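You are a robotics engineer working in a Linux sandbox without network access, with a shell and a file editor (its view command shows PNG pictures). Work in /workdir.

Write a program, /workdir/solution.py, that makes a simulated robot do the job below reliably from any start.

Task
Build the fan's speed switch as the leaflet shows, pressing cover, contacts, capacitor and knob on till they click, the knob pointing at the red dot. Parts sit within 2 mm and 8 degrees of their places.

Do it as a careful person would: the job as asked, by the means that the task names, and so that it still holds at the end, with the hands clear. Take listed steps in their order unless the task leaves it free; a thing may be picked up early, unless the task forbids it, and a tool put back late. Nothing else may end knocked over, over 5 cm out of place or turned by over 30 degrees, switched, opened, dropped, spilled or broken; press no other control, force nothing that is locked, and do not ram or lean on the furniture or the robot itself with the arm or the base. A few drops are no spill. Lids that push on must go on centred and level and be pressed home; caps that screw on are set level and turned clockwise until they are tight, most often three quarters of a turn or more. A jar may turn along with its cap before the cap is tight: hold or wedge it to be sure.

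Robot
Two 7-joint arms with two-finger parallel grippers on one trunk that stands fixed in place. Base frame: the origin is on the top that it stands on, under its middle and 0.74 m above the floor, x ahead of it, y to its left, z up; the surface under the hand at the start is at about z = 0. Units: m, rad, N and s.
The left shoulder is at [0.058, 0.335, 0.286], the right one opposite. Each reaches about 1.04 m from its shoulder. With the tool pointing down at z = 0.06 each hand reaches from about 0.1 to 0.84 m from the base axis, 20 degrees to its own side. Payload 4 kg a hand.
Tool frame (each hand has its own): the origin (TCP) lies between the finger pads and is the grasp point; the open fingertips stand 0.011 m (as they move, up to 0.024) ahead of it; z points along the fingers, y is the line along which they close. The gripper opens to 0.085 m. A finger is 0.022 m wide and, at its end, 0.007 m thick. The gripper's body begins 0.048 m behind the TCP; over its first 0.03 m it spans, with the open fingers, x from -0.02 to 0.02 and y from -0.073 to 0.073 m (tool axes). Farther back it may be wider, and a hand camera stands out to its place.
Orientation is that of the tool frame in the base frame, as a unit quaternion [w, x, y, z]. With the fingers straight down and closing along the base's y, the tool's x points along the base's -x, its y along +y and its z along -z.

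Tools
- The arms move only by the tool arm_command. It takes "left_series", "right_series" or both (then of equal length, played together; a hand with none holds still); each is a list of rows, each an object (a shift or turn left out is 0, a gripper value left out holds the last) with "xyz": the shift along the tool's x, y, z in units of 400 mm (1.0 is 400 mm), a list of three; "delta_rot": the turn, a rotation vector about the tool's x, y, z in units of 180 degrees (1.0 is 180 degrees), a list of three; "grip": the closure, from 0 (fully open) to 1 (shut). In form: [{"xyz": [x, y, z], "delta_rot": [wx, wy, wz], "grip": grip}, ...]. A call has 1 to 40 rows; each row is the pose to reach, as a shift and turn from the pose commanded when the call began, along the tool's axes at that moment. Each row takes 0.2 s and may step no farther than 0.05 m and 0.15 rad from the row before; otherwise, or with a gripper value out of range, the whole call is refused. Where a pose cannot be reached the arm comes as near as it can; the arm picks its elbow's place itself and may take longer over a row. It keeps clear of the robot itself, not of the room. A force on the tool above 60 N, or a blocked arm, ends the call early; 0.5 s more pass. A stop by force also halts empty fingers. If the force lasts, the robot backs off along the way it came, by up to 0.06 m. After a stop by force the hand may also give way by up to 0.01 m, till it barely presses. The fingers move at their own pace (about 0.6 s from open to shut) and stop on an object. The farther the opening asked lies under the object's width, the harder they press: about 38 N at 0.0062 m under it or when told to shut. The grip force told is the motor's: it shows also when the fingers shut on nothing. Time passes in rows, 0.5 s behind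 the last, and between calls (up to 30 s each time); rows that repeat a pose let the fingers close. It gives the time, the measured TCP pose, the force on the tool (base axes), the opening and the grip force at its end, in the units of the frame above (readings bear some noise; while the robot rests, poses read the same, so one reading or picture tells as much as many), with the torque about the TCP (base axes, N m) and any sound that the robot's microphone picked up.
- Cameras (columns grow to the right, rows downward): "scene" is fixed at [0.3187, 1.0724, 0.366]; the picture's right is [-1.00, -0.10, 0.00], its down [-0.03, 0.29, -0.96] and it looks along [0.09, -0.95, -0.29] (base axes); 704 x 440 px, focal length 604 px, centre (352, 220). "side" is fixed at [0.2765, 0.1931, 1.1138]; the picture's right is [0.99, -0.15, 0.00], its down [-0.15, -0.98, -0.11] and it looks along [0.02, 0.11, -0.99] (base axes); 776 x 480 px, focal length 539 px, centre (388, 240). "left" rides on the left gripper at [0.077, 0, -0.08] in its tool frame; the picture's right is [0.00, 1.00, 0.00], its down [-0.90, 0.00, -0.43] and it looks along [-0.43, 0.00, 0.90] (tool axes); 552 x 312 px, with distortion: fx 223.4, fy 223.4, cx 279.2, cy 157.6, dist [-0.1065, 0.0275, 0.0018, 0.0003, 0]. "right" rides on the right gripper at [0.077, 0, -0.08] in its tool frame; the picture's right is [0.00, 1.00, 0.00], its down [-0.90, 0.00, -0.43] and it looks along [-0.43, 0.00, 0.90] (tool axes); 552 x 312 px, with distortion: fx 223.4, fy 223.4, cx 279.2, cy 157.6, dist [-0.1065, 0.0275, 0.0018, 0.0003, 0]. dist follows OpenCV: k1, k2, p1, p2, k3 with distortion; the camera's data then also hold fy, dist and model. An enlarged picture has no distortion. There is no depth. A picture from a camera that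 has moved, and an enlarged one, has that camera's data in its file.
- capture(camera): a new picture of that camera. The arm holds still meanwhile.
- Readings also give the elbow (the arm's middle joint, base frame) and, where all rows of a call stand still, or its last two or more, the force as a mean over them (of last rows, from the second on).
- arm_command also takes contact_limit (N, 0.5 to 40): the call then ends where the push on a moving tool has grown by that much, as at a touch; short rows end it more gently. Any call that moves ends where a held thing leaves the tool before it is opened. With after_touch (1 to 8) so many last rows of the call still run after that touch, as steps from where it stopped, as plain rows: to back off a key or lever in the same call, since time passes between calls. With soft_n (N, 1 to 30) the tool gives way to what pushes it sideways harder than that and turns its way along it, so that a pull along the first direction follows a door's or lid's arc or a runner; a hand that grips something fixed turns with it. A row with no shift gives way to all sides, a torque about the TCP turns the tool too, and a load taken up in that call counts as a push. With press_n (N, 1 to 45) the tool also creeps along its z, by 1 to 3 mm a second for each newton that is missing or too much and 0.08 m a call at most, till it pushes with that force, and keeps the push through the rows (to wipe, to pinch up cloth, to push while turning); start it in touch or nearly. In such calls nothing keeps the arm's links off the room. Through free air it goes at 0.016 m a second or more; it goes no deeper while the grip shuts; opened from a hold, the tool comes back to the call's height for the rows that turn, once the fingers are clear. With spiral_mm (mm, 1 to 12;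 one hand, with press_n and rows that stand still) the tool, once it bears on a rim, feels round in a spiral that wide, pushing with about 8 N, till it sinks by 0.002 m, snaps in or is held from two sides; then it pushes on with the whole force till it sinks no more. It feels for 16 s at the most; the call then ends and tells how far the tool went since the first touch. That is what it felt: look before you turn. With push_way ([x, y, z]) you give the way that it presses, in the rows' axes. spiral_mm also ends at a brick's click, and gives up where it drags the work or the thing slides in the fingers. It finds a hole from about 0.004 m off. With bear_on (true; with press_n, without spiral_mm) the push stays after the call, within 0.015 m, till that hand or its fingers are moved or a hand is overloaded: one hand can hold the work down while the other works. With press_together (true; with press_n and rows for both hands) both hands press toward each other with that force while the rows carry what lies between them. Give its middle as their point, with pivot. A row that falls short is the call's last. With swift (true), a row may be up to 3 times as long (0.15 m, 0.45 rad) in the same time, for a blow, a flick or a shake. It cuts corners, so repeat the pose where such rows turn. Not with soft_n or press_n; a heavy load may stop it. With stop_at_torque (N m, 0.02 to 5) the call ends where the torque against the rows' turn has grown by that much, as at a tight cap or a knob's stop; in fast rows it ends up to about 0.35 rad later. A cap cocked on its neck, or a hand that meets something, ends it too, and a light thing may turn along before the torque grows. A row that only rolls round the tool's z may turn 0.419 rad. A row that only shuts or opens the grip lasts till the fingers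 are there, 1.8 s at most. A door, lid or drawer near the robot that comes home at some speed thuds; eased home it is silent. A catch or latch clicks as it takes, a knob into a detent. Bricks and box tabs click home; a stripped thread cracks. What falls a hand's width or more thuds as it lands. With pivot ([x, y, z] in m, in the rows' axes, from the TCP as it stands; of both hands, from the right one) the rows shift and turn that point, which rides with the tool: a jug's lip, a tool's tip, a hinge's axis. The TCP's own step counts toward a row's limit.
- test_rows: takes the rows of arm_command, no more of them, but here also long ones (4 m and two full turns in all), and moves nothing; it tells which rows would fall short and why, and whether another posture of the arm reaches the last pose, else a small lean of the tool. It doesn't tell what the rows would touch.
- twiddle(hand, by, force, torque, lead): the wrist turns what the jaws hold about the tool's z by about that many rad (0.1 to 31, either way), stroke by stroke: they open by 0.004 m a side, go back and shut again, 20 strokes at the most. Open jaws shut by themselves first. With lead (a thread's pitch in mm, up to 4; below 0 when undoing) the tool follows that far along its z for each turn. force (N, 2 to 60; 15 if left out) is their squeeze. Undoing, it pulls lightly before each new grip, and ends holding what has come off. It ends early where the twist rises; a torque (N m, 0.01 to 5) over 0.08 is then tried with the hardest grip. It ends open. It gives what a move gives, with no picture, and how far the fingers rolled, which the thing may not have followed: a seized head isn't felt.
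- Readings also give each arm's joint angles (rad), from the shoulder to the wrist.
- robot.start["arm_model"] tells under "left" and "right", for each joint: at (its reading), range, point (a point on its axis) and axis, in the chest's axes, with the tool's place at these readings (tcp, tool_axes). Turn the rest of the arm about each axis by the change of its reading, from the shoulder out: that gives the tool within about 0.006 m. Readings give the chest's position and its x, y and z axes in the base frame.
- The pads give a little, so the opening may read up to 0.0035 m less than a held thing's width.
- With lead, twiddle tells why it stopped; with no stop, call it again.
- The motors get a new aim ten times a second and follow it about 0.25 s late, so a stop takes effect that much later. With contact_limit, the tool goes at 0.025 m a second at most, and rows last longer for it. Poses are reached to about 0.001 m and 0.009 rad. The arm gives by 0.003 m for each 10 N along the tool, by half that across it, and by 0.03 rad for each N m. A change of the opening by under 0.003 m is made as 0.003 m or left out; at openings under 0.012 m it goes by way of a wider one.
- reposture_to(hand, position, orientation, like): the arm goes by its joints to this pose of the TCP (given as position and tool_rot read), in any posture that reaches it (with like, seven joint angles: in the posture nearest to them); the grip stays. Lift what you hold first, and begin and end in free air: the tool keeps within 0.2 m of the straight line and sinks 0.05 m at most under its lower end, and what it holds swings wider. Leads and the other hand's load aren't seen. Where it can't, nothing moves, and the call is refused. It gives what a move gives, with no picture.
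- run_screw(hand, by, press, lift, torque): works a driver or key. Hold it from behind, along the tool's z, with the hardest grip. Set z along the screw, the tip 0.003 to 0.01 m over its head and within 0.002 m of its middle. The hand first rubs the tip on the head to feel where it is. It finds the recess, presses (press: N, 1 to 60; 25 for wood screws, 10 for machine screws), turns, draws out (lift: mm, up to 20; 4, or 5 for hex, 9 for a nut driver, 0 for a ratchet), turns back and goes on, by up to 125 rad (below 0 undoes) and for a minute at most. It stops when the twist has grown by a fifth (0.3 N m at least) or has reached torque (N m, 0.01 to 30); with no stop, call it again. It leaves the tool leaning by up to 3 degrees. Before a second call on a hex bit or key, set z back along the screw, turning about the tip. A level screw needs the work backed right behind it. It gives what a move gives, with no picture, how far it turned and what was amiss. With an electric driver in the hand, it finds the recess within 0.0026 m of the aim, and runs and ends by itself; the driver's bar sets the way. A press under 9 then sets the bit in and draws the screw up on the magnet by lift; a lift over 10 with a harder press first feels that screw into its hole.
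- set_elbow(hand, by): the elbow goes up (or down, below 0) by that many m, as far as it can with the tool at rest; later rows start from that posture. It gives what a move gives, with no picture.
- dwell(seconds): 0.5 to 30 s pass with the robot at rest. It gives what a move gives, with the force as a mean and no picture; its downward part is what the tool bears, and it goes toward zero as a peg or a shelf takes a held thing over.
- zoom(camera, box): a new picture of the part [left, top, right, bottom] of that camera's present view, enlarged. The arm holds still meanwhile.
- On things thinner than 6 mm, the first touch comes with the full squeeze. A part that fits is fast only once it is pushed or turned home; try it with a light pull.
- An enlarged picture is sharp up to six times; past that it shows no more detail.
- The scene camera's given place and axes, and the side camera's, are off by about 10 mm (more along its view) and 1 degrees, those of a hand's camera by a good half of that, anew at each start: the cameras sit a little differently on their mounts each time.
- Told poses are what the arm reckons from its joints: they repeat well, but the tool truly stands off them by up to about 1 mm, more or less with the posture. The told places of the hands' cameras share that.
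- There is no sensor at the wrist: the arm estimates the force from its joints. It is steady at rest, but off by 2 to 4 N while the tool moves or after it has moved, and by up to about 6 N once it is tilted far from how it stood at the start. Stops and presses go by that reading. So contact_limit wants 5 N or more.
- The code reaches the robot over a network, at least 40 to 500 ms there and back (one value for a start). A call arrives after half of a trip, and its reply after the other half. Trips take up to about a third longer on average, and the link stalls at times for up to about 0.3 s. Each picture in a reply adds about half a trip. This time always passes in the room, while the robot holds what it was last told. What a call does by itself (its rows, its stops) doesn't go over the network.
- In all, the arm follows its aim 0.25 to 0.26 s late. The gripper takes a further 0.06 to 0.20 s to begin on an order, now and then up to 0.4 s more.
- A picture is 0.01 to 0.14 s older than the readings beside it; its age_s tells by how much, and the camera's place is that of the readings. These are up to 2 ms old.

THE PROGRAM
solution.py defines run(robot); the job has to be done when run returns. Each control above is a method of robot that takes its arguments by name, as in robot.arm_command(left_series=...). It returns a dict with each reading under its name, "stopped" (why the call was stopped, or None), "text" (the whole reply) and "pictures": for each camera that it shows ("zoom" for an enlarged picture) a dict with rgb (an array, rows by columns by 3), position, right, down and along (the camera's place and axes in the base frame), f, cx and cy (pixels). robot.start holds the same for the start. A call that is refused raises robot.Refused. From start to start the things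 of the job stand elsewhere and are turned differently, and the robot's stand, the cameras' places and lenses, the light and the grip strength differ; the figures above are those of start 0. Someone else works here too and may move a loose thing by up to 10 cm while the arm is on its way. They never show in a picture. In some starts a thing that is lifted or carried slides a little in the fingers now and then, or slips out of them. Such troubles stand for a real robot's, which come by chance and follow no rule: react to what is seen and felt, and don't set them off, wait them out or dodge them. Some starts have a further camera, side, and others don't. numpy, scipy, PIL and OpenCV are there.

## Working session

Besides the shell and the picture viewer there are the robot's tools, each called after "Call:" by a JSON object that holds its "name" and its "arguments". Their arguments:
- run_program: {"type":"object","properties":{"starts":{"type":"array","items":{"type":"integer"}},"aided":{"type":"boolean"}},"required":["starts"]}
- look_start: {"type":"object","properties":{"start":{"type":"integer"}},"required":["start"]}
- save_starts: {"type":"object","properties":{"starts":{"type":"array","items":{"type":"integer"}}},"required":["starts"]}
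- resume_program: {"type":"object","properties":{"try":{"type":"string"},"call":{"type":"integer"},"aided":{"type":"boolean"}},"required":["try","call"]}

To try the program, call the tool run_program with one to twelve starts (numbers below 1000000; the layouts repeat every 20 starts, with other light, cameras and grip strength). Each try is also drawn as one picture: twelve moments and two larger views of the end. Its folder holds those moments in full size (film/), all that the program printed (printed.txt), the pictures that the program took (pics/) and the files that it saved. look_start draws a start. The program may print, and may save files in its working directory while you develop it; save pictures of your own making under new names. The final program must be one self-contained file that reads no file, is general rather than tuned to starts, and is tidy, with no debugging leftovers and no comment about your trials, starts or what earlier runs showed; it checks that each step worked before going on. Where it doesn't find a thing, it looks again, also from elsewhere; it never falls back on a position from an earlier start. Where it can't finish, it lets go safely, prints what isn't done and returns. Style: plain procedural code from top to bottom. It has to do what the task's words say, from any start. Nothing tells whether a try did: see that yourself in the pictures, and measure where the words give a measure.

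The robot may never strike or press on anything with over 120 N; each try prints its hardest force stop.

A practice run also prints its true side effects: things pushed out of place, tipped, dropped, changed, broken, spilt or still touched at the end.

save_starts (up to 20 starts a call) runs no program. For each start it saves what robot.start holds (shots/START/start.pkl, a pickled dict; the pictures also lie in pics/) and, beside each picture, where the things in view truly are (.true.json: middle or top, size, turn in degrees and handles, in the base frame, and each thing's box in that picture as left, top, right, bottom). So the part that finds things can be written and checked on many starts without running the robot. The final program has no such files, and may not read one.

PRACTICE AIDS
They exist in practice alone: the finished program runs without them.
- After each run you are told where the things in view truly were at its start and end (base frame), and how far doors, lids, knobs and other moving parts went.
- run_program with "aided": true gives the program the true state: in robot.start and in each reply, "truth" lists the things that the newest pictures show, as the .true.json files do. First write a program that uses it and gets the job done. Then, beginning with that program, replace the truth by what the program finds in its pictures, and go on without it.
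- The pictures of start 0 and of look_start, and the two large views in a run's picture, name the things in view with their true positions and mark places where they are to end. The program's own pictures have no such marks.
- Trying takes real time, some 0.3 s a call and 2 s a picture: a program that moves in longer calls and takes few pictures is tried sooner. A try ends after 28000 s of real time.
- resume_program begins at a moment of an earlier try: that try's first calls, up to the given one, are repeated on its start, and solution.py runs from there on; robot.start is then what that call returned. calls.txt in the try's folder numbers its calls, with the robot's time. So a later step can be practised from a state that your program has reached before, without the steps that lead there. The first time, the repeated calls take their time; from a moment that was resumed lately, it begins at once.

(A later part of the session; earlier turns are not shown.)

```bash
cd /workdir && wc -l src/*.py && cat dev/b.sh && cat src/p10_base.py src/p50_arm.py
```

```text
   74 src/p10_base.py
   54 src/p20_mesh.py
   89 src/p30_parts.py
  142 src/p40_fit.py
   58 src/p45_search.py
   84 src/p47_colour.py
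  290 src/p50_arm.py
   79 src/p55_cameras.py
   97 src/p60_room.py
  154 src/p70_foot.py
   82 src/p75_find.py
   60 src/p80_loose.py
  108 src/p85_pick.py
  150 src/p90_fit.py
   76 src/p95_run.py
 1597 total
#!/bin/bash
cd /workdir; cat src/p*.py $@ dev/debug.py > solution.py; python -c "import ast;ast.parse(open('solution.py').read())"
"""Builds the fan's speed switch: latch bar, springs, keys, cover, contacts, capacitor, knob.

Parts are found by fitting the edges of simple 3D shapes to the hand cameras' pictures. Each part is
measured again in the fingers, together with the fan foot, before it is set in its place.
Poses are 4x4 matrices in metres; shapes are drawn in millimetres, with the origin under their middle.
"""
import cv2
import numpy as np
from scipy.optimize import least_squares
from scipy.spatial.transform import Rotation

MM = 0.001
UP = np.array([0.0, 0.0, 1.0])


# ---------------------------------------------------------------- poses

def wrap(angle):
    return (angle + np.pi) % (2 * np.pi) - np.pi


def unit(v):
    return v / np.maximum(np.linalg.norm(v, axis=-1, keepdims=True), 1e-12)


def pose(position=(0, 0, 0), rotation=np.eye(3)):
    T = np.eye(4)
    T[:3, :3], T[:3, 3] = rotation, position
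    return T


def turn(vector):
    return Rotation.from_rotvec(vector).as_matrix()


def turn_of(rotation):
    return Rotation.from_matrix(rotation[:3, :3]).as_rotvec()


def upright(x, y, z, yaw):
    return pose((x, y, z), turn((0, 0, yaw)))


def yaw_of(T):
    return np.arctan2(T[1, 0] - T[0, 1], T[0, 0] + T[1, 1])


def inverse(T):
    return pose(-T[:3, :3].T @ T[:3, 3], T[:3, :3].T)


def apply(T, points):
    return np.asarray(points) @ T[:3, :3].T + T[:3, 3]


def shifted(T, shift):
    return pose(T[:3, 3] + shift, T[:3, :3])


def raised(T, height):
    return shifted(T, height * UP)


def nudged(T, step):
    """T moved by a shift and a turn (six numbers) in its own axes."""
    return T @ pose(step[:3], turn(step[3:]))


def difference(A, B):
    """The six numbers that nudge A onto B."""
    D = inverse(A) @ B
    return np.r_[D[:3, 3], turn_of(D)]




# ---------------------------------------------------------------- the arms

HANDS = ('left', 'right')
UPPER_ARM, FOREARM, WRIST_TO_TCP, SHOULDER_HEIGHT = 0.4208, 0.3143, 0.3095, 0.286
FULL_OPENING, TOOL_GIVE, JOINT_STIFFNESS = 0.085, 0.34 * MM, 1500
CAMERA_MOUNT = pose((0.077, 0, -0.0802), turn((0, -0.4448, 0)) @ turn((0, 0, np.pi / 2)))
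DOWN = np.diag([-1.0, 1.0, -1.0])
CLEAR_HEIGHT, WAITING_REACH, WAITING_HEIGHT = 0.075, 0.27, 0.2

now = {}


class Trouble(Exception):
    """Something that keeps the present attempt from going on."""


def begin(robot):
    now.clear()
    now.update(robot=robot, reading=robot.start, hand=None, held=None, snapped=False, placed=[], loose=[], unseen=[],
               aim={}, settled={}, mount={}, tone={hand: np.log((150, 170, 145)) for hand in HANDS},
               lens={hand: robot.start['pictures'][hand] for hand in HANDS},
               base={hand: np.array(robot.start['arm_model'][hand]['point'][0][:2]) for hand in HANDS})
    for hand in HANDS:
        take_reading(hand, robot.start)


def ask(control, **arguments):
    """Calls one of the robot's controls, and listens for a part that snaps in."""
    try:
        reply = getattr(now['robot'], control)(**arguments)
    except now['robot'].Refused as refusal:
        raise Trouble('%s was refused: %s' % (control, refusal))
    now['snapped'] |= any(line.startswith('heard') and ('snap' in line or 'click' in line)
                          for line in reply['text'].split('\n'))
    return reply


def take_reading(hand, reading):
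    """Notes a reply after which the commanded pose is the measured one."""
    now['reading'] = reading
    now['aim'][hand], now['settled'][hand] = tool_pose(hand), 0


def other(hand):
    return HANDS[1 - HANDS.index(hand)]


def tool_pose(hand):
    w, x, y, z = now['reading'][hand + '_tool_rot']
    return pose(now['reading'][hand + '_position'], Rotation.from_quat([x, y, z, w]).as_matrix())


def opening(hand):
    return now['reading'][hand + '_opening']


def held_things(hand):
    return [(KINDS[now['held']['kind']]['shape'], tool_pose(hand) @ now['held']['hold'])] if now['held'] else []


def hanging(hand):
    """How far the fingers, or the part in them, reach under the TCP."""
    lows = [apply(T, shape['edges'])[..., 2].min() for shape, T in held_things(hand)]
    return max([0.025] + [tool_pose(hand)[2, 3] - low for low in lows])


def pointing_down(position, heading, lean=(0, 0)):
    """The tool down, with its camera looking toward the heading; lean is a turn about the base's x and y."""
    return pose(position, turn((*lean, 0)) @ turn((0, 0, heading)) @ DOWN)


def heading_of(T):
    return yaw_of(T[:3, :3] @ DOWN)


def lean_of(T):
    return turn_of(T[:3, :3] @ DOWN @ turn((0, 0, -heading_of(T))))[:2]


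def wrist_of(T):
    return T[:3, 3] - WRIST_TO_TCP * T[:3, 2]


def bearing(hand, position):
    """Distance and direction of a place from the arm's base."""
    x, y = np.asarray(position)[:2] - now['base'][hand]
    return np.hypot(x, y), np.arctan2(y, x)


def around(hand, distance, direction):
    return now['base'][hand] + distance * np.array([np.cos(direction), np.sin(direction)])


def wrist_roll(hand, T):
    return wrap(heading_of(T) - bearing(hand, wrist_of(T))[1] - np.pi)


def stretch(hand, T):
    """The distance from the shoulder to the wrist."""
    return np.linalg.norm(wrist_of(T) - (*now['base'][hand], SHOULDER_HEIGHT))


def elbow_up(hand, T):
    """The joint angles that hold an upright tool at T with the elbow straight up."""
    out, direction = bearing(hand, wrist_of(T))
    elbow = np.arccos(min(1.0, (stretch(hand, T) ** 2 - UPPER_ARM ** 2 - FOREARM ** 2) / (2 * UPPER_ARM * FOREARM)))
    shoulder = (np.arctan2(out, wrist_of(T)[2] - SHOULDER_HEIGHT)
                - np.arctan2(FOREARM * np.sin(elbow), UPPER_ARM + FOREARM * np.cos(elbow)))
    sign = -1 if hand == 'left' else 1
    return np.array([sign * direction, shoulder, 0, elbow, 0, np.pi - shoulder - elbow, sign * wrist_roll(hand, T)])


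def upright_elbow(hand, T):
    """Where that elbow stands."""
    shoulder = elbow_up(hand, T)[1]
    return np.r_[around(hand, UPPER_ARM * np.sin(shoulder), bearing(hand, wrist_of(T))[1]),
                 SHOULDER_HEIGHT + UPPER_ARM * np.cos(shoulder)]


def depth_on_bench(point):
    """How far a point lies behind the foot's place, toward the leaflet and the wall."""
    return apply(inverse(now['bench']), (point[0], point[1], 0))[1]


def near_shelf(elbow):
    """How far a raised elbow stands behind the foot's place. Soon behind it begins the shelf on the wall."""
    return depth_on_bench(elbow) if elbow[2] > 0.58 else -1.0


def rows_to(hand, poses):
    """Rows that lead through the poses. Their turns count on past half a circle."""
    rows, last = [], np.zeros(3)
    for T in poses:
        shift, vector = difference(now['aim'][hand], T).reshape(2, 3)
        last = min((vector + k * 2 * np.pi * unit(vector) for k in (0, -1, 1)), key=lambda v: np.linalg.norm(v - last))
        rows.append({'xyz': (shift / 0.4).tolist(), 'delta_rot': (last / np.pi).tolist()})
    return rows


def send(hand, poses, gap=None, touching=False, **options):
    """Plays the poses as rows, with the fingers at gap. Tells why the call stopped, if it did."""
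    rows = rows_to(hand, poses)
    if gap is not None:
        rows[0]['grip'] = float(np.clip(1 - gap / FULL_OPENING, 0, 1))
    now['reading'] = reading = ask('arm_command', **{hand + '_series': rows}, **options)
    error = difference(poses[-1], tool_pose(hand))
    if reading['stopped'] or 'press_n' in options:
        take_reading(hand, reading)
    elif touching:
        now['aim'][hand] = poses[-1]
    else:
        # The commanded pose isn't told, and the joints move in small steps: average it from the readings.
        strayed = np.linalg.norm(error[:3]) > 2.5 * MM or np.linalg.norm(error[3:]) > 0.02
        now['settled'][hand] = 1 if strayed else min(now['settled'][hand] + 1, 10)
        now['aim'][hand] = nudged(poses[-1], error / now['settled'][hand])
    return reading['stopped']


def line(start, goal, pace=0.03):
    step = difference(start, goal)
    count = int(max(np.linalg.norm(step[:3]) / pace, np.linalg.norm(step[3:]) / 0.12)) + 1
    return [nudged(start, step * (i + 1) / count) for i in range(count)]


def slide(hand, goal, pace=0.02, **options):
    """A short straight move."""
    return send(hand, line(now['aim'][hand], goal, pace) + [goal], **options)


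def feel_down(hand, goal, force, pace=0.005):
    """Goes over the goal and straight down to it, or until the push has grown by the force. Tells whether it was stopped."""
    over = raised(goal, now['aim'][hand][2, 3] - goal[2, 3])
    poses = line(now['aim'][hand], over, 0.005) + [over] + line(over, goal, max(pace, (over - goal)[2, 3] / 25)) + [goal]
    stopped = send(hand, poses, contact_limit=force, touching=True)
    if stopped:
        now['aim'][hand] = raised(goal, tool_pose(hand)[2, 3] - goal[2, 3])
    return bool(stopped)


def give(hand):
    """How the tool gives way to each newton from below: upward, and outward as the shoulder and the elbow yield."""
    levers = tool_pose(hand)[:3, 3] - np.array([(*now['base'][hand], SHOULDER_HEIGHT), now['reading'][hand + '_elbow']])
    return TOOL_GIVE * UP + np.cross(np.cross(levers, UP), levers).sum(0) / JOINT_STIFFNESS


def load(hand):
    return max(0.0, now['reading'][hand + '_ft_force'][2])


def press(hand, force, way, **options):
    """Creeps the given way till the tool pushes with the force."""
    T = now['aim'][hand]
    if not send(hand, [T] * 5, press_n=force, push_way=(unit(way) @ T[:3, :3]).tolist(), **options):
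        now['aim'][hand] = shifted(now['aim'][hand], -give(hand) * load(hand))


def set_fingers(hand, gap, touching=False):
    send(hand, [now['aim'][hand]] * 2, gap=gap, touching=touching)


def lift_clear(hand):
    T = now['aim'][hand]
    if T[2, 3] < CLEAR_HEIGHT + hanging(hand) - 2 * MM:
        slide(hand, raised(T, CLEAR_HEIGHT + hanging(hand) - T[2, 3]), 0.01)


def kept_off(point, centre, distance):
    """The shift that takes a point out to at least that distance from an upright axis."""
    away = np.r_[point[:2] - centre, 0]
    return max(0.0, distance - np.linalg.norm(away)) * unit(away)


def swing(hand, start, goal):
    """The way between two poses that keeps off the robot's columns and within the wrist's range of roll."""
    stations = [np.r_[T[:3, 3], lean_of(T), wrist_roll(hand, T)] for T in (start, goal)]
    columns = [(centre, min(0.19, *[np.linalg.norm(end[:2] - centre) for end in stations]))
               for centre in (np.zeros(2), now['base'][other(hand)])]
    least = min(0.26, *[bearing(hand, wrist_of(T))[0] for T in (start, goal)])
    directions = [bearing(hand, end)[1] for end in stations]
    if np.ptp(directions) > 2:
        stations.insert(1, np.r_[around(hand, 0.35, np.mean(directions)), np.mean(stations, 0)[2:]])

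    def pose_at(share):
        values = np.array([np.interp(share, np.linspace(0, 1, len(stations)), row) for row in np.transpose(stations)])
        T = pointing_down(values[:3] + sum(kept_off(values, *column) for column in columns), 0, values[3:5])
        T = shifted(T, kept_off(wrist_of(T), now['base'][hand], least))
        return pointing_down(T[:3, 3], values[5] + bearing(hand, wrist_of(T))[1] + np.pi, values[3:5])

    shares = np.linspace(0, 1, 41)
    samples = [pose_at(share) for share in shares]
    steps = np.array([difference(A, B) for A, B in zip(samples, samples[1:])])
    rows = np.maximum(np.linalg.norm(steps[:, :3], axis=1) / 0.035, np.linalg.norm(steps[:, 3:], axis=1) / 0.13)
    rows = np.r_[0, np.cumsum(rows + 1e-6)]
    return [pose_at(share) for share in np.interp(np.linspace(0, rows[-1], int(rows[-1]) + 2)[1:], rows, shares)]


def route(hand, start, goal):
    """Up and across to over the goal."""
    over = [raised(T, max(0.0, CLEAR_HEIGHT + hanging(hand) - T[2, 3])) for T in (start, goal)]
    up = line(start, over[0], 0.02) + [over[0]] if over[0][2, 3] > start[2, 3] else []
    return up + swing(hand, *over)


def reachable(hand, *goals):
    """Whether the arm could go to these poses, one after the other."""
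    poses, start = [], now['aim'][hand]
    for goal in goals:
        poses += route(hand, start, goal)[::-5][::-1] + [goal]
        start = goal
    try:
        return 'every row is in reach' in ask('test_rows', **{hand + '_series': rows_to(hand, poses)})['text']
    except Trouble:
        return False


def elbow_aside(hand):
    """How far the elbow stands out of the upright plane through the shoulder and the wrist."""
    out, direction = bearing(hand, now['reading'][hand + '_elbow'])
    return abs(out * np.sin(direction - bearing(hand, wrist_of(tool_pose(hand)))[1]))


def move_elbow(hand, height):
    by = height - now['reading'][hand + '_elbow'][2]
    take_reading(hand, ask('set_elbow', hand=hand, by=by))


def travel(hand, goal, gap=None):
    """Goes to the goal, or to a clear height over it. Keeps the elbow upright: aside it would meet the furniture."""
    poses = route(hand, now['aim'][hand], goal)
    rows = 6 if max(near_shelf(upright_elbow(hand, T)) for T in poses) > -0.03 else 13
    for part in np.array_split(np.array(poses), len(poses) // rows + 1):
        if send(hand, [*part, part[-1]], gap=gap):
            raise Trouble('a move was stopped: %s' % now['reading']['stopped'])
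        if np.linalg.norm(difference(part[-1], tool_pose(hand))[:3]) > 5 * MM:
            raise Trouble('the %s arm does not reach its goal' % hand)
        elbow = now['reading'][hand + '_elbow']
        if elbow_aside(hand) > 0.07 or near_shelf(elbow) > max(0.0, near_shelf(upright_elbow(hand, part[-1]))) + 0.012:
            move_elbow(hand, elbow[2] + 0.1)


def stand_upright(hand):
    """Takes the posture with the elbow straight up, where the tool stands."""
    T = now['aim'][hand]
    T = pointing_down(T[:3, 3], bearing(hand, T[:3, 3])[1] + np.pi + np.clip(wrist_roll(hand, T), -2.5, 2.5))
    if abs(elbow_up(hand, T) - now['reading'][hand + '_joint angles']).max() > 0.5:
        x, y, z, w = Rotation.from_matrix(T[:3, :3]).as_quat().tolist()
        take_reading(hand, ask('reposture_to', hand=hand, position=T[:3, 3].tolist(), orientation=[w, x, y, z],
                               like=elbow_up(hand, T).tolist()))
```

```bash
cd /workdir && cat src/p55_cameras.py src/p60_room.py src/p70_foot.py
```

```text
# ---------------------------------------------------------------- the cameras

MOSAIC_CELL = 0.45 * MM


def told_pose(picture):
    axes = np.stack([picture['right'], picture['down'], picture['along']], 1)
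    return pose(picture['position'], Rotation.from_matrix(axes).as_matrix())


def fixed_views(pictures):
    return [view_of(picture, told_pose(picture)) for picture in pictures.values()]


def mount_of(hand):
    return now['mount'].get(hand, CAMERA_MOUNT)


def hand_view(hand, picture):
    """A hand camera's picture, with the camera's corrected pose, the tool's pose and the fingers in it."""
    tool = told_pose(picture) @ inverse(CAMERA_MOUNT)
    view = view_of(picture, tool @ mount_of(hand))
    view.update({'tool': tool, 'fingers': (finger_shape(opening(hand), 0.4), tool), 'tray tone': now['tone'][hand]})
    return view


def wide_view(hand):
    view = hand_view(hand, ask('capture', camera=hand)['pictures'][hand])
    if tray_tone(view) is not None:
        now['tone'][hand] = view['tray tone'] = tray_tone(view)
    return view


def lens_pixels(hand, points):
    """Where points fall in the hand camera's plain picture, and that picture's size."""
    lens = now['lens'][hand]
    q = apply(inverse(tool_pose(hand) @ mount_of(hand)), points)
    xy = q[:, :2] / np.maximum(q[:, 2:], 0.01)
    r2 = np.minimum((xy ** 2).sum(1, keepdims=True), 2)
    k1, k2 = lens.get('dist', (0, 0))[:2]
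    size = np.array(lens['rgb'].shape[1::-1])
    return np.clip(lens['f'] * xy * (1 + k1 * r2 + k2 * r2 ** 2) + (lens['cx'], lens['cy']), 0, size), size


def enlarged(hand, middle, half, size):
    middle = np.clip(middle, half, size - half)
    edges = np.r_[middle - half, middle + half].round().astype(int).tolist()
    return hand_view(hand, ask('zoom', camera=hand, box=edges)['pictures']['zoom'])


def look_at(hand, points, margin):
    """An enlarged picture from the hand's camera that shows the points with a margin round them."""
    pixels, size = lens_pixels(hand, (np.asarray(points)[:, None] + margin * np.r_[np.eye(3), -np.eye(3)]).reshape(-1, 3))
    low, high = pixels.min(0), pixels.max(0)
    return enlarged(hand, (low + high) / 2, size / 2 * np.clip(((high - low) / size).max(), 1 / 6, 0.98), size)


def mosaic(hand, centre, half):
    """A sharp view straight down on a square of the table, pieced together from enlarged pictures."""
    cell, enlargement = MOSAIC_CELL, 2.5
    pixels, size = lens_pixels(hand, level_grid(centre, half, half / 4, 0).reshape(-1, 3))
    low, high, reach = pixels.min(0), pixels.max(0), size / 2 / enlargement
    counts = np.ceil(np.maximum(high - low - 2 * reach, 0) / (1.85 * reach)).astype(int) + 1
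    columns, rows = [np.linspace(low[k] + reach[k], high[k] - reach[k], counts[k]) for k in (0, 1)]
    pieces = [enlarged(hand, np.array([u, v]), reach, size) for u in columns for v in rows]
    floor = level_grid(centre, half, cell, 0)
    total, weights = 0, 1e-6
    for piece in pieces:
        spots = project(piece, floor)[0]
        weight = np.clip(np.minimum(spots - 2, piece['size'] - 3 - spots).min(-1, keepdims=True), 0, 20)
        total, weights = total + weight * colours_at({**piece, 'tones': piece['rgb']}, floor), weights + weight
    eye = pieces[0]['camera'][:3, 3]
    flat = {'rgb': (total / weights).astype(np.uint8), 'f': eye[2] / cell,
            'cx': (eye[1] - floor[0, 0, 1]) / cell + 0.5, 'cy': (eye[0] - floor[0, 0, 0]) / cell + 0.5}
    view = view_of(flat, pose(eye, [[0, 1, 0], [1, 0, 0], [0, 0, -1]]))
    view.update({key: pieces[0][key] for key in ('tool', 'fingers', 'tray tone')}, shown=weights[..., 0] > 1)
    return view


# ---------------------------------------------------------------- room for the arms

def has_room(hand):
    """Whether the arm stands in front of the work. Behind it, the wall and its shelf leave the elbow no room."""
    return depth_on_bench(now['base'][hand]) < 0


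def within_reach(hand, T):
    """A first test of a pose: the arm's stretch, the wrist's roll, and room for the camera and the elbow."""
    camera = apply(T, (0.08, 0, -0.085))
    columns = np.linalg.norm(np.array([(0, 0), *now['base'].values()]) - camera[:2], axis=1)
    return (0.249 < stretch(hand, T) < 0.725 and abs(wrist_roll(hand, T)) < 2.75 and columns.min() > 0.09
            and near_shelf(upright_elbow(hand, T)) < 0.09)


def near_leaflet(T):
    """How deep the hand reaches into the space that is left to the leaflet, which leans back behind the foot."""
    corners = apply(inverse(now['bench']) @ T, [(0.105, 0, -0.06), (0, 0.06, 0.01), (0, -0.06, 0.01)])
    x, y, z = corners.T
    return max(0.0, np.minimum(y - 0.15 - 0.7 * z, 0.3 - abs(x)).max())


def crowding(hand, T):
    """A cost for coming near to the leaflet or the shelf."""
    return near_leaflet(T) / (2 * MM) + max(0.0, near_shelf(upright_elbow(hand, T))) / (6 * MM)


def effort(hand, start, goal):
    """A measure of how long a move takes."""
    return max(np.linalg.norm(goal[:2, 3] - start[:2, 3]) / 0.25, abs(wrist_roll(hand, goal) - wrist_roll(hand, start)))


def draw_in(hand):
    """Takes the tool from its start to just ahead of its shoulder. An elbow that stands aside is kept from rising."""
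    start, inward = now['aim'][hand], 1 if hand == 'right' else -1
    wrist = now['reading'][hand + '_joint angles'][6]
    heading = heading_of(start) - bearing(hand, start[:3, 3])[1] + inward * (0.17 + np.clip(wrist, -2, 2) - wrist)
    goal = pointing_down((*around(hand, WAITING_REACH, inward * 0.17), WAITING_HEIGHT), heading)
    if elbow_aside(hand) < 0.08:
        slide(hand, goal, 0.03)
        return
    height = now['reading'][hand + '_elbow'][2]
    for T in line(start, goal):
        if slide(hand, T, 0.04, contact_limit=20):
            raise Trouble('the %s arm met something on its way in' % hand)
        if now['reading'][hand + '_elbow'][2] > height + 0.008:
            move_elbow(hand, height)
    if not has_room(hand):
        move_elbow(hand, 0.625)


def out_of_the_way(hand, position, slack=0.0):
    """Whether an arm with its tool at this position points away from the work."""
    base = now['base'][hand]
    arm = np.linspace(base, position[:2], 12)
    return all(np.linalg.norm(arm - place[:2], axis=1).min() > min(0.26, 0.94 * np.linalg.norm(place[:2] - base)) - slack
               for place in (now['foot'][:3, 3], *now['trays']))


def park(hand):
    """Swings an arm outward till it is out of the other's way."""
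    start = now['aim'][hand]
    if not has_room(hand) or out_of_the_way(hand, start[:3, 3], 0.02):
        return
    if hand not in now['mount']:
        stand_upright(hand)
    for direction in np.arange(0, 2.0, 0.05) * (1 if hand == 'left' else -1):
        position = (*around(hand, WAITING_REACH, direction), WAITING_HEIGHT)
        if out_of_the_way(hand, position):
            break
    roll = np.clip(wrist_roll(hand, now['aim'][hand]), -2, 2)
    travel(hand, pointing_down(position, direction + np.pi + roll))


def go_over(hand, place, height=0.17, gap=None, dislike=lambda heading: 0):
    """Brings the hand's camera over a place, with a heading that isn't disliked."""
    options = []
    for shift in grid((0.12, 0, 0), (0, 0.12, 0), 0.03):
        for heading in yaw_of(now['foot']) + ALL_ROUND:
            T = pointing_down((*(place[:2] + shift[:2]), height), heading)
            if within_reach(hand, T) and not near_leaflet(T):
                ahead, aside = T[:2, :2].T @ shift[:2]
                cost = np.hypot(ahead - 0.02, 0.6 * aside) / 0.02 + effort(hand, now['aim'][hand], T)
                options.append((cost + crowding(hand, T) + 8 * dislike(heading), T))
    options.sort(key=lambda option: option[0])
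    for _, T in options[:4] + options[4::12]:
        if reachable(hand, T):
            travel(hand, T, gap)
            return
    raise Trouble('the %s arm finds no place to look from' % hand)


def elsewhere(*headings):
    """A dislike of these headings."""
    return lambda heading: sum(np.cos(heading - old) for old in headings)


# ---------------------------------------------------------------- finding the foot

def box_corners(T, width, depth, bottom, top):
    return apply(T, np.array([(x * width / 2, y * depth / 2, z) for x in (-1, 1) for y in (-1, 1) for z in (bottom, top)]) * MM)


def fitting_corners(foot):
    return box_corners(foot, 165, 125, DECK, DECK + 10) + apply(pose(rotation=foot[:3, :3]), (0, 0.01, 0))


def seat_of(step):
    """The part's place, in the foot's axes. The knob's pointer, along its -y, is to point at the red dot."""
    return upright(*np.array(step['place']) * MM, now['dot'] + np.pi / 2 if step['kind'] == 'knob' else 0)


def placed_things(foot, but=None):
    return [(KINDS[step['kind']]['shape'], foot @ seat_of(step)) for step in now['placed'] if step != but]


def at_depths(view, guesses, count, step=0.005):
    """The guesses, and each of them nearer to the camera and farther from it by up to count steps."""
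    ray = unit(guesses[0][:3, 3] - view['camera'][:3, 3])
    return [shifted(T, k * step * ray) for T in guesses for k in sorted(range(-count, count + 1), key=abs)]


def search_foot(hand):
    """Looks for the foot in the hand camera's whole picture. Gives its pose, or None."""
    sure, rough = rough_foot([wide_view(hand)])
    if sure < 0.2:
        return None
    view = look_at(hand, box_corners(rough, 200, 200, 0, DECK), 0.02)
    shape = joined(FOOT, *[moved(*thing) for thing in placed_things(np.eye(4))])
    guesses = [upright(*rough[:2, 3], 0, yaw) for yaw in np.arange(0, 2 * np.pi, 0.07)]
    guesses = at_depths(view, guesses, 0 if hand in now['mount'] else 1, 0.012)
    T, quality = locate(view, shape, guesses, grid((0.045, 0, 0), (0, 0.045, 0), 3 * MM), 3 * MM,
                        (0.01, 0.01, 0.01, 0.02, 0.02, 0.05), [view['fingers'], *held_things(hand)])
    return T if quality > 0.45 else None


def find_foot(hand):
    """Finds the foot with the hand's camera: from over the place where it is thought to be, then from round there."""
    for shift in ((0, 0), (0, -0.08), (-0.18, 0), (0.18, 0), (-0.3, -0.08), (0.3, -0.08)):
        try:
            go_over(hand, apply(now['foot'], (*shift, 0)), gap=None if now['held'] else FULL_OPENING)
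        except Trouble:
            continue
        T = search_foot(hand)
        if T is not None:
            now['foot'] = upright(*T[:2, 3], 0, yaw_of(T))
            return
    raise Trouble('the fan foot is not to be seen')


def solve_mount(hand, sightings):
    """Finds how the camera sits on the hand, and the foot on the table, from sightings of it at several headings."""
    marks = box_corners(np.eye(4), 140, 110, DECK, POST_TOP)

    def misfits(x):
        foot = now['foot'] @ upright(x[6], x[7], 0, x[8])
        errors = [x[:6] / (0.02, 0.02, 0.02, 0.03, 0.03, 0.03)]
        for view, T in sightings:
            corrected = {**view, 'camera': view['tool'] @ nudged(CAMERA_MOUNT, x[:6])}
            errors.append((project(corrected, apply(foot, marks))[0] - project(view, apply(T, marks))[0]).ravel())
        return np.concatenate(errors)

    fit = least_squares(misfits, np.zeros(9), x_scale=0.001, loss='soft_l1')
    now['mount'][hand] = nudged(CAMERA_MOUNT, fit.x[:6])
    now['foot'] = now['foot'] @ upright(fit.x[6], fit.x[7], 0, fit.x[8])
    return np.sqrt(np.mean(fit.fun[6:] ** 2))


def find_red_dot(sightings):
    """The direction from the knob's shaft to the red dot, in the foot's axes."""
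    angles = np.arange(360) * np.pi / 180
    ring = np.array([circle(radius, DECK, *DIAL, corners=360) for radius in np.arange(21, 27)]) * MM
    colours = np.array([colours_at(view, apply(T, ring)) for view, T in sightings])
    redness = np.maximum((colours[..., 0] - colours[..., 1]) / (colours.sum(-1) + 30) - 0.1, 0).sum((0, 1))
    if redness.max() < 0.5:
        raise Trouble('the red dot is not to be seen')
    near = np.cos(angles - angles[redness.argmax()]) > 0.95
    return np.angle((near * redness * np.exp(1j * angles)).sum())


def calibrate(hand):
    """Measures the camera's true place on the hand by looking at the foot from all round. Gives those sightings."""
    for attempt in range(3):
        find_foot(hand)
        middle = apply(now['foot'], (0, -0.01 * attempt, 0.14))
        sign = np.sign(wrist_roll(hand, now['aim'][hand])) or 1
        sightings = []
        for roll in sign * np.array([2.2, 0.75, -0.75, -2.2]):
            goal = pointing_down(middle, bearing(hand, middle)[1] + np.pi + roll)
            if not reachable(hand, goal):
                continue
            travel(hand, goal)
            view = look_at(hand, fitting_corners(now['foot']), 0.015)
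            others = [view['fingers'], *placed_things(now['foot'])]
            guesses = at_depths(view, [nudged(now['foot'], (0, 0, 0, 0, 0, yaw)) for yaw in np.arange(-2, 3) * 0.017], 5)
            T, quality = locate(view, FOOT, guesses, grid((0.036, 0, 0), (0, 0.036, 0), 1.5 * MM), 1.5 * MM,
                                (0.01, 0.01, 0.01, 0.02, 0.02, 0.03), others)
            T, quality = refine(view, FITTINGS, T, T, (0.01, 0.01, 0.01, 0.03, 0.03, 0.03),
                                [view['fingers'], *placed_things(T)], (3, 3, 2, 2, 1.5, 1.5, 1.5), 900)
            if quality > 0.55:
                sightings.append((view, T))
        if len(sightings) >= 3 and solve_mount(hand, sightings) < 1.2:
            return sightings
    now['mount'].pop(hand, None)
    raise Trouble('the %s camera could not be calibrated' % hand)


def take_over(hand):
    """Makes this hand the working one."""
    if now['hand'] != hand:
        park(other(hand))
        now['hand'] = hand
    if hand not in now['mount']:
        stand_upright(hand)
        sightings = calibrate(hand)
        if 'dot' not in now:
            now['dot'] = find_red_dot(sightings)


def find_trays(hand):
    """Looks at both trays from high over the foot. The line between them runs along the wall."""
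    bench = pose(now['foot'][:3, 3], now['bench'][:3, :3])
    go_over(hand, bench[:3, 3], 0.26, dislike=lambda heading: 2 * abs(np.cos(heading - yaw_of(bench))))
    view = wide_view(hand)
    for i, side in enumerate((-1, 1)):
        place = apply(bench, (side * TRAY_DISTANCE, 0.02, 0))
        floor = level_grid(place, 0.2, 0.005, TRAY_FLOOR)
        share = share_within(colour_is('green', colours_at(view, floor)), 0.125 / 0.005)
        now['trays'][i] = floor[share > 0.95 * share.max()].mean(0) if share.max() > 0.3 else place
    x, y, _ = now['trays'][1] - now['trays'][0]
    now['bench'] = upright(*bench[:3, 3], np.arctan2(y, x))


def set_out(robot):
    """Finds the work roughly in the start pictures, and brings the arms to where they can begin."""
    pictures = robot.start['pictures']
    for cameras in (['scene'], list(pictures)):
        sure, bench = rough_foot(fixed_views({name: pictures[name] for name in cameras if name in pictures}))
        if sure > 0.6:
            break
    if bench is None:
        raise Trouble('the fan foot is not to be seen')
    now.update(bench=bench, foot=bench, trays=[apply(bench, (side * TRAY_DISTANCE, 0.02, 0)) for side in (-1, 1)])
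    first = min(HANDS, key=lambda hand: depth_on_bench(now['base'][hand]))
    draw_in(other(first))
    draw_in(first)
    take_over(first)
    find_trays(first)
    now['unseen'] = list(now['trays'])
```

```bash
cd /workdir && cat src/p75_find.py src/p80_loose.py src/p85_pick.py
```

```text
# ---------------------------------------------------------------- finding the loose parts

def corners_of(kind, T):
    width, depth, height = KINDS[kind]['size']
    return box_corners(T, width, depth, 0, height)


def thing(part):
    return KINDS[part['kind']]['shape'], part['pose']


def wanted(kind):
    """How many parts of this kind have yet to go on the foot."""
    return sum(step['kind'] == kind for step in STEPS if step not in now['placed'])


def tint_agreement(view, mask, part, blind):
    """How well the mask of its tints fills a part's outline and ends there (0 to 1)."""
    away = distance_to(silhouette(view, [thing(part)])) * MOSAIC_CELL
    inside, outside = away == 0, (away > 2 * MM) & (away < 5 * MM) & ~blind
    overhang = distance_to(mask | blind)[inside].max() * MOSAIC_CELL
    if not outside.any() or blind[inside].mean() > 0.15 or overhang > 9.5 * MM:
        return 0.0
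    return min(1.0, mask[inside].mean() / 0.55) * (1 - mask[outside].mean())


def ground_level(view, tints, patch):
    """The height of what a patch of a mosaic lies on: a tray, the table or the foot. None for anything else."""
    away = distance_to(patch) * MOSAIC_CELL
    ring = (away > 1 * MM) & (away < 8 * MM)
    on_foot = abs(apply(inverse(now['foot']), on_plane(view, np.argwhere(patch).mean(0)[::-1], DECK * MM))[:2]).max() < 0.1
    levels = {'green': TRAY_FLOOR, 'wood': 0.0, **({'teal': DECK * MM} if on_foot else {})}
    tint = max(levels, key=lambda tint: tints[tint][ring].sum())
    return levels[tint] if tints[tint][ring].mean() > 0.25 else None


def patches(mask):
    """The patches of a mask that are wider than mere fringes."""
    for operation, size in ((cv2.MORPH_CLOSE, 5), (cv2.MORPH_OPEN, 7)):
        mask = cv2.morphologyEx(mask.astype(np.uint8), operation, cv2.getStructuringElement(cv2.MORPH_ELLIPSE, (size, size)))
    count, labels, stats, _ = cv2.connectedComponentsWithStats(mask)
    return [labels == i for i in range(1, count) if stats[i, cv2.CC_STAT_AREA] > 100]


def fit_patch(view, kind, patch, level):
    """Poses of a part of this kind on a patch, with their qualities."""
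    if level is None:
        return []
    shape, size, period = [KINDS[kind][key] for key in ('shape', 'size', 'period')]
    spots = on_plane(view, np.argwhere(patch)[:, ::-1], level + size[2] / 2 * MM)[:, :2]
    middle = (spots.min(0) + spots.max(0)) / 2
    share = patch.sum() / max(1, silhouette(view, [(shape, upright(*middle, level, 0))]).sum())
    if not 0.2 < share < 4:
        return []
    span = np.maximum(np.ptp(spots, axis=0) - min(size[:2]) * MM, 0) / 2 + 6 * MM
    if max(size) > 100:
        span = np.minimum(span, 20 * MM)
    yaws = np.linspace(0, period, int(period * max(size[:2]) / 1.8) + 1, endpoint=False)
    return fits_of(view, shape, [upright(*middle, level, yaw) for yaw in yaws], grid((span[0], 0, 0), (0, span[1], 0), 1.2 * MM),
                   1.2 * MM, ON_GROUND, [view['fingers']], 12 if max(size) > 100 else 4)


def parts_in(view):
    """The loose parts that a mosaic shows, the surest first."""
    built = [(FITTINGS, now['foot']), *placed_things(now['foot'])]
    blind = (distance_to(silhouette(view, [view['fingers'], *built])) < 5) | ~view['shown']
    tints, candidates, parts = tint_masks(view), [], []
    for kind in filter(wanted, KINDS):
        mask = np.any([tints[tint] for tint in KINDS[kind]['tints'].split()], 0) & ~blind
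        for patch in patches(mask):
            for T, quality in fit_patch(view, kind, patch, ground_level(view, tints, patch)):
                if quality > 0.35 and in_picture(view, project(view, corners_of(kind, T))[0], 0).all():
                    part = {'kind': kind, 'pose': T}
                    candidates.append({**part, 'score': quality * tint_agreement(view, mask, part, blind)})
    for part in sorted(candidates, key=lambda part: -part['score']):
        outline, taken = silhouette(view, [thing(part)]), silhouette(view, map(thing, parts))
        if (part['score'] > 0.36 and (outline & taken).sum() < 0.4 * outline.sum()
                and sum(known['kind'] == part['kind'] for known in parts) < wanted(part['kind'])):
            parts.append(part)
    return parts


def hand_for(place):
    """The hand that is to look at a place: the working one, unless the other reaches it better."""
    def awkward(hand):
        return max(0.0, abs(bearing(hand, place)[0] - 0.42) - 0.18) + 0.02 * (hand != now['hand'])
    return min(filter(has_room, HANDS), key=awkward, default=now['hand'])


def survey(place, *shunned):
    """Looks at a square of the table, and notes the loose parts that lie there now."""
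    hand, half = hand_for(place), 0.15
    take_over(hand)
    go_over(hand, place, gap=FULL_OPENING, dislike=elsewhere(*shunned))
    found = parts_in(mosaic(hand, place, half))
    now['loose'] = found + [part for part in now['loose'] if abs(part['pose'][:2, 3] - place[:2]).max() > half - 0.02
                            and all(np.linalg.norm(part['pose'][:2, 3] - new['pose'][:2, 3]) > 0.01 for new in found)]


def best_known(kind, least):
    """The surest loose part of this kind, turned as the parts lay in their trays; None if none scores enough."""
    known = [part for part in now['loose'] if part['kind'] == kind and part['score'] > least]
    if not known:
        return None
    part, period = max(known, key=lambda part: part['score']), KINDS[kind]['period']
    if period == np.pi and np.cos(yaw_of(part['pose']) - yaw_of(now['bench'])) < 0:
        part['pose'] = nudged(part['pose'], (0, 0, 0, 0, 0, np.pi))
    return part


def find_part(kind):
    """A loose part of this kind, or None. Looks where something is expected, then all round from other sides."""
    while now['unseen'] and not best_known(kind, 0.46):
        survey(now['unseen'].pop(0))
    ring = [apply(now['bench'], (x, y, 0)) for y in (0, -0.18, 0.12) for x in (0, -0.22, 0.22, -0.42, 0.42)]
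    for place in [*now['trays'], *ring]:
        if best_known(kind, 0):
            break
        try:
            survey(place, heading_of(now['aim'][now['hand']]))
        except Trouble:
            continue
    return best_known(kind, 0)


def forget(part):
    now['loose'] = [known for known in now['loose'] if known is not part]


def sight_part(hand, part, span):
    """Measures a loose part from where the hand stands. Along a long part, the search is wider."""
    kind, T = part['kind'], part['pose']
    along = span * (1 + KINDS[kind]['size'][0] / 60) * T[:3, 0]
    view = look_at(hand, np.r_[corners_of(kind, T) + along, corners_of(kind, T) - along], span)
    guesses = [nudged(T, (0, 0, 0, 0, 0, yaw)) for yaw in (0, -0.02, 0.02, -0.04, 0.04, -0.06, 0.06)]
    T, quality = locate(view, KINDS[kind]['shape'], guesses, grid(along, span * T[:3, 1], 0.6 * MM), 0.6 * MM,
                        ON_GROUND, [view['fingers'], (FITTINGS, now['foot']), *placed_things(now['foot'])])
    if quality < 0.42:
        raise Trouble('the %s is not where it was' % kind)
    part['pose'] = T


# ---------------------------------------------------------------- picking a part up

def tips_at(height, heading, pitch, gap):
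    """The tool with the lowest edge of its fingertips at a height over the origin, pitched about the closing line."""
    R = turn((0, 0, heading)) @ DOWN @ turn((0, pitch, 0))
    return pose((height + 7 * MM * abs(np.sin(pitch))) * UP - finger_reach(gap) * R[:, 2], R)


def points_of(things):
    shares = np.linspace(0, 1, 10)[:, None, None]
    return np.concatenate([np.zeros((0, 3))] + [
        apply(T, (1 - shares) * shape['edges'][:, 0] + shares * shape['edges'][:, 1]).reshape(-1, 3) for shape, T in things])


def finger_room(T, gap, points):
    """How far the fingers at this gap stay from the points; below zero if they are in their way."""
    x, y, z = apply(inverse(T), points).T
    up = finger_reach(gap) - z
    back = gap / 2 + np.interp(up, np.array([3, 8, 26, 70]) * MM, np.array([6.6, 13.7, 13.8, 29]) * MM)
    return np.max([abs(x) - 11 * MM, gap / 2 - abs(y), abs(y) - back, -up], 0).min(initial=0.1)


def ways_to(poses, cost, **details):
    """For each arm that may reach these poses, an option with the details and its cost."""
    return [dict(details, hand=hand, poses=poses, cost=cost + 4 * (hand != now['hand'])
                 + sum(crowding(hand, T) + 0.3 * abs(wrist_roll(hand, T)) for T in poses))
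            for hand in HANDS if has_room(hand) and all(within_reach(hand, T) for T in poses)]


def choose(options, purpose):
    """The cheapest option that an arm can carry out. That arm takes over."""
    options = sorted(options, key=lambda option: option['cost'])
    for batch in (options[:6], options[6:24], options[24::3]):
        for option in sorted(batch, key=lambda option: option['hand'] != batch[0]['hand']):
            take_over(option['hand'])
            if reachable(option['hand'], *option['poses']):
                return option
    raise Trouble('no arm can reach to %s' % purpose)


def grip_options(part, step, tried):
    """The ways to take a part from where it lies to its place."""
    kind, goal = KINDS[part['kind']], now['foot'] @ seat_of(step)
    built = [(FITTINGS, now['foot']), *placed_things(now['foot'])]
    near = [thing(known) for known in now['loose'] if known is not part] + built
    near, built = [points[np.linalg.norm(points - T[:3, 3], axis=1) < 0.08]
                   for points, T in ((points_of(near), part['pose']), (points_of(built), goal))]
    width, options = kind['width'] * MM, []
    for yaw in (0,) if kind['period'] else ALL_ROUND:
        for heading in kind['grips']:
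            for pitch in PITCHES:
                grip = tips_at(kind['tip'] * MM, heading, pitch, width)
                start, end = nudged(part['pose'], (0, 0, 0, 0, 0, yaw)) @ grip, goal @ grip
                gap = max((width + 12 * MM, width + 6 * MM), key=lambda gap: min(finger_room(start, gap, near), 2 * MM))
                rooms = np.array([finger_room(start, gap, near), finger_room(end, width + step['release'] * MM, built)])
                cost = (12 * abs(pitch) + 3 * np.maximum(2 - rooms / MM, 0).sum()
                        + sum(4 * max(0.0, start[:3, 0] @ old[:3, 0]) for old in tried))
                options += ways_to([start, end], cost, yaw=yaw, grip=grip, gap=gap)
    return options


def holds(hand):
    """Whether the fingers are still held apart by the part."""
    return abs(opening(hand) - KINDS[now['held']['kind']]['width'] * MM) < 1.6 * MM


def pick_up(part, step, tried):
    """Takes the part in the fingers, and notes how it sits there."""
    option = choose(grip_options(part, step, tried), 'take the %s to its place' % part['kind'])
    hand, grip = option['hand'], option['grip']
    part['pose'] = nudged(part['pose'], (0, 0, 0, 0, 0, option['yaw']))
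    forget(part)
    now['unseen'].insert(0, part['pose'][:3, 3])
    tried.append(option['poses'][0])
    travel(hand, option['poses'][0], option['gap'])
    tried.pop()
    sight_part(hand, part, 5 * MM)
    start = part['pose'] @ grip
    if feel_down(hand, start, 10):
        tried.append(start)
        raise Trouble('the fingers met something on their way down to the %s' % part['kind'])
    sight_part(hand, part, 2.5 * MM)
    offset = (inverse(tool_pose(hand)) @ part['pose'] - inverse(grip))[:3, 3]
    set_fingers(hand, 0, touching=True)
    now['held'] = dict(kind=part['kind'], hold=shifted(inverse(grip), offset * (1, 0, 1)), source=part['pose'])
    if not holds(hand):
        tried.append(start)
        now['held'] = None
        set_fingers(hand, option['gap'], touching=True)
        raise Trouble('the fingers did not get hold of the %s' % part['kind'])
    now['unseen'].pop(0)


def let_go(hand, by):
    now['held'] = None
    set_fingers(hand, opening(hand) + by, touching=True)
    lift_clear(hand)


def put_back(hand):
    """Sets the held part down where it was taken from."""
    source = now['held']['source'] @ inverse(now['held']['hold'])
    travel(hand, source)
    feel_down(hand, source, 8)
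    now['unseen'].insert(0, source[:3, 3])
    let_go(hand, 8 * MM)
```

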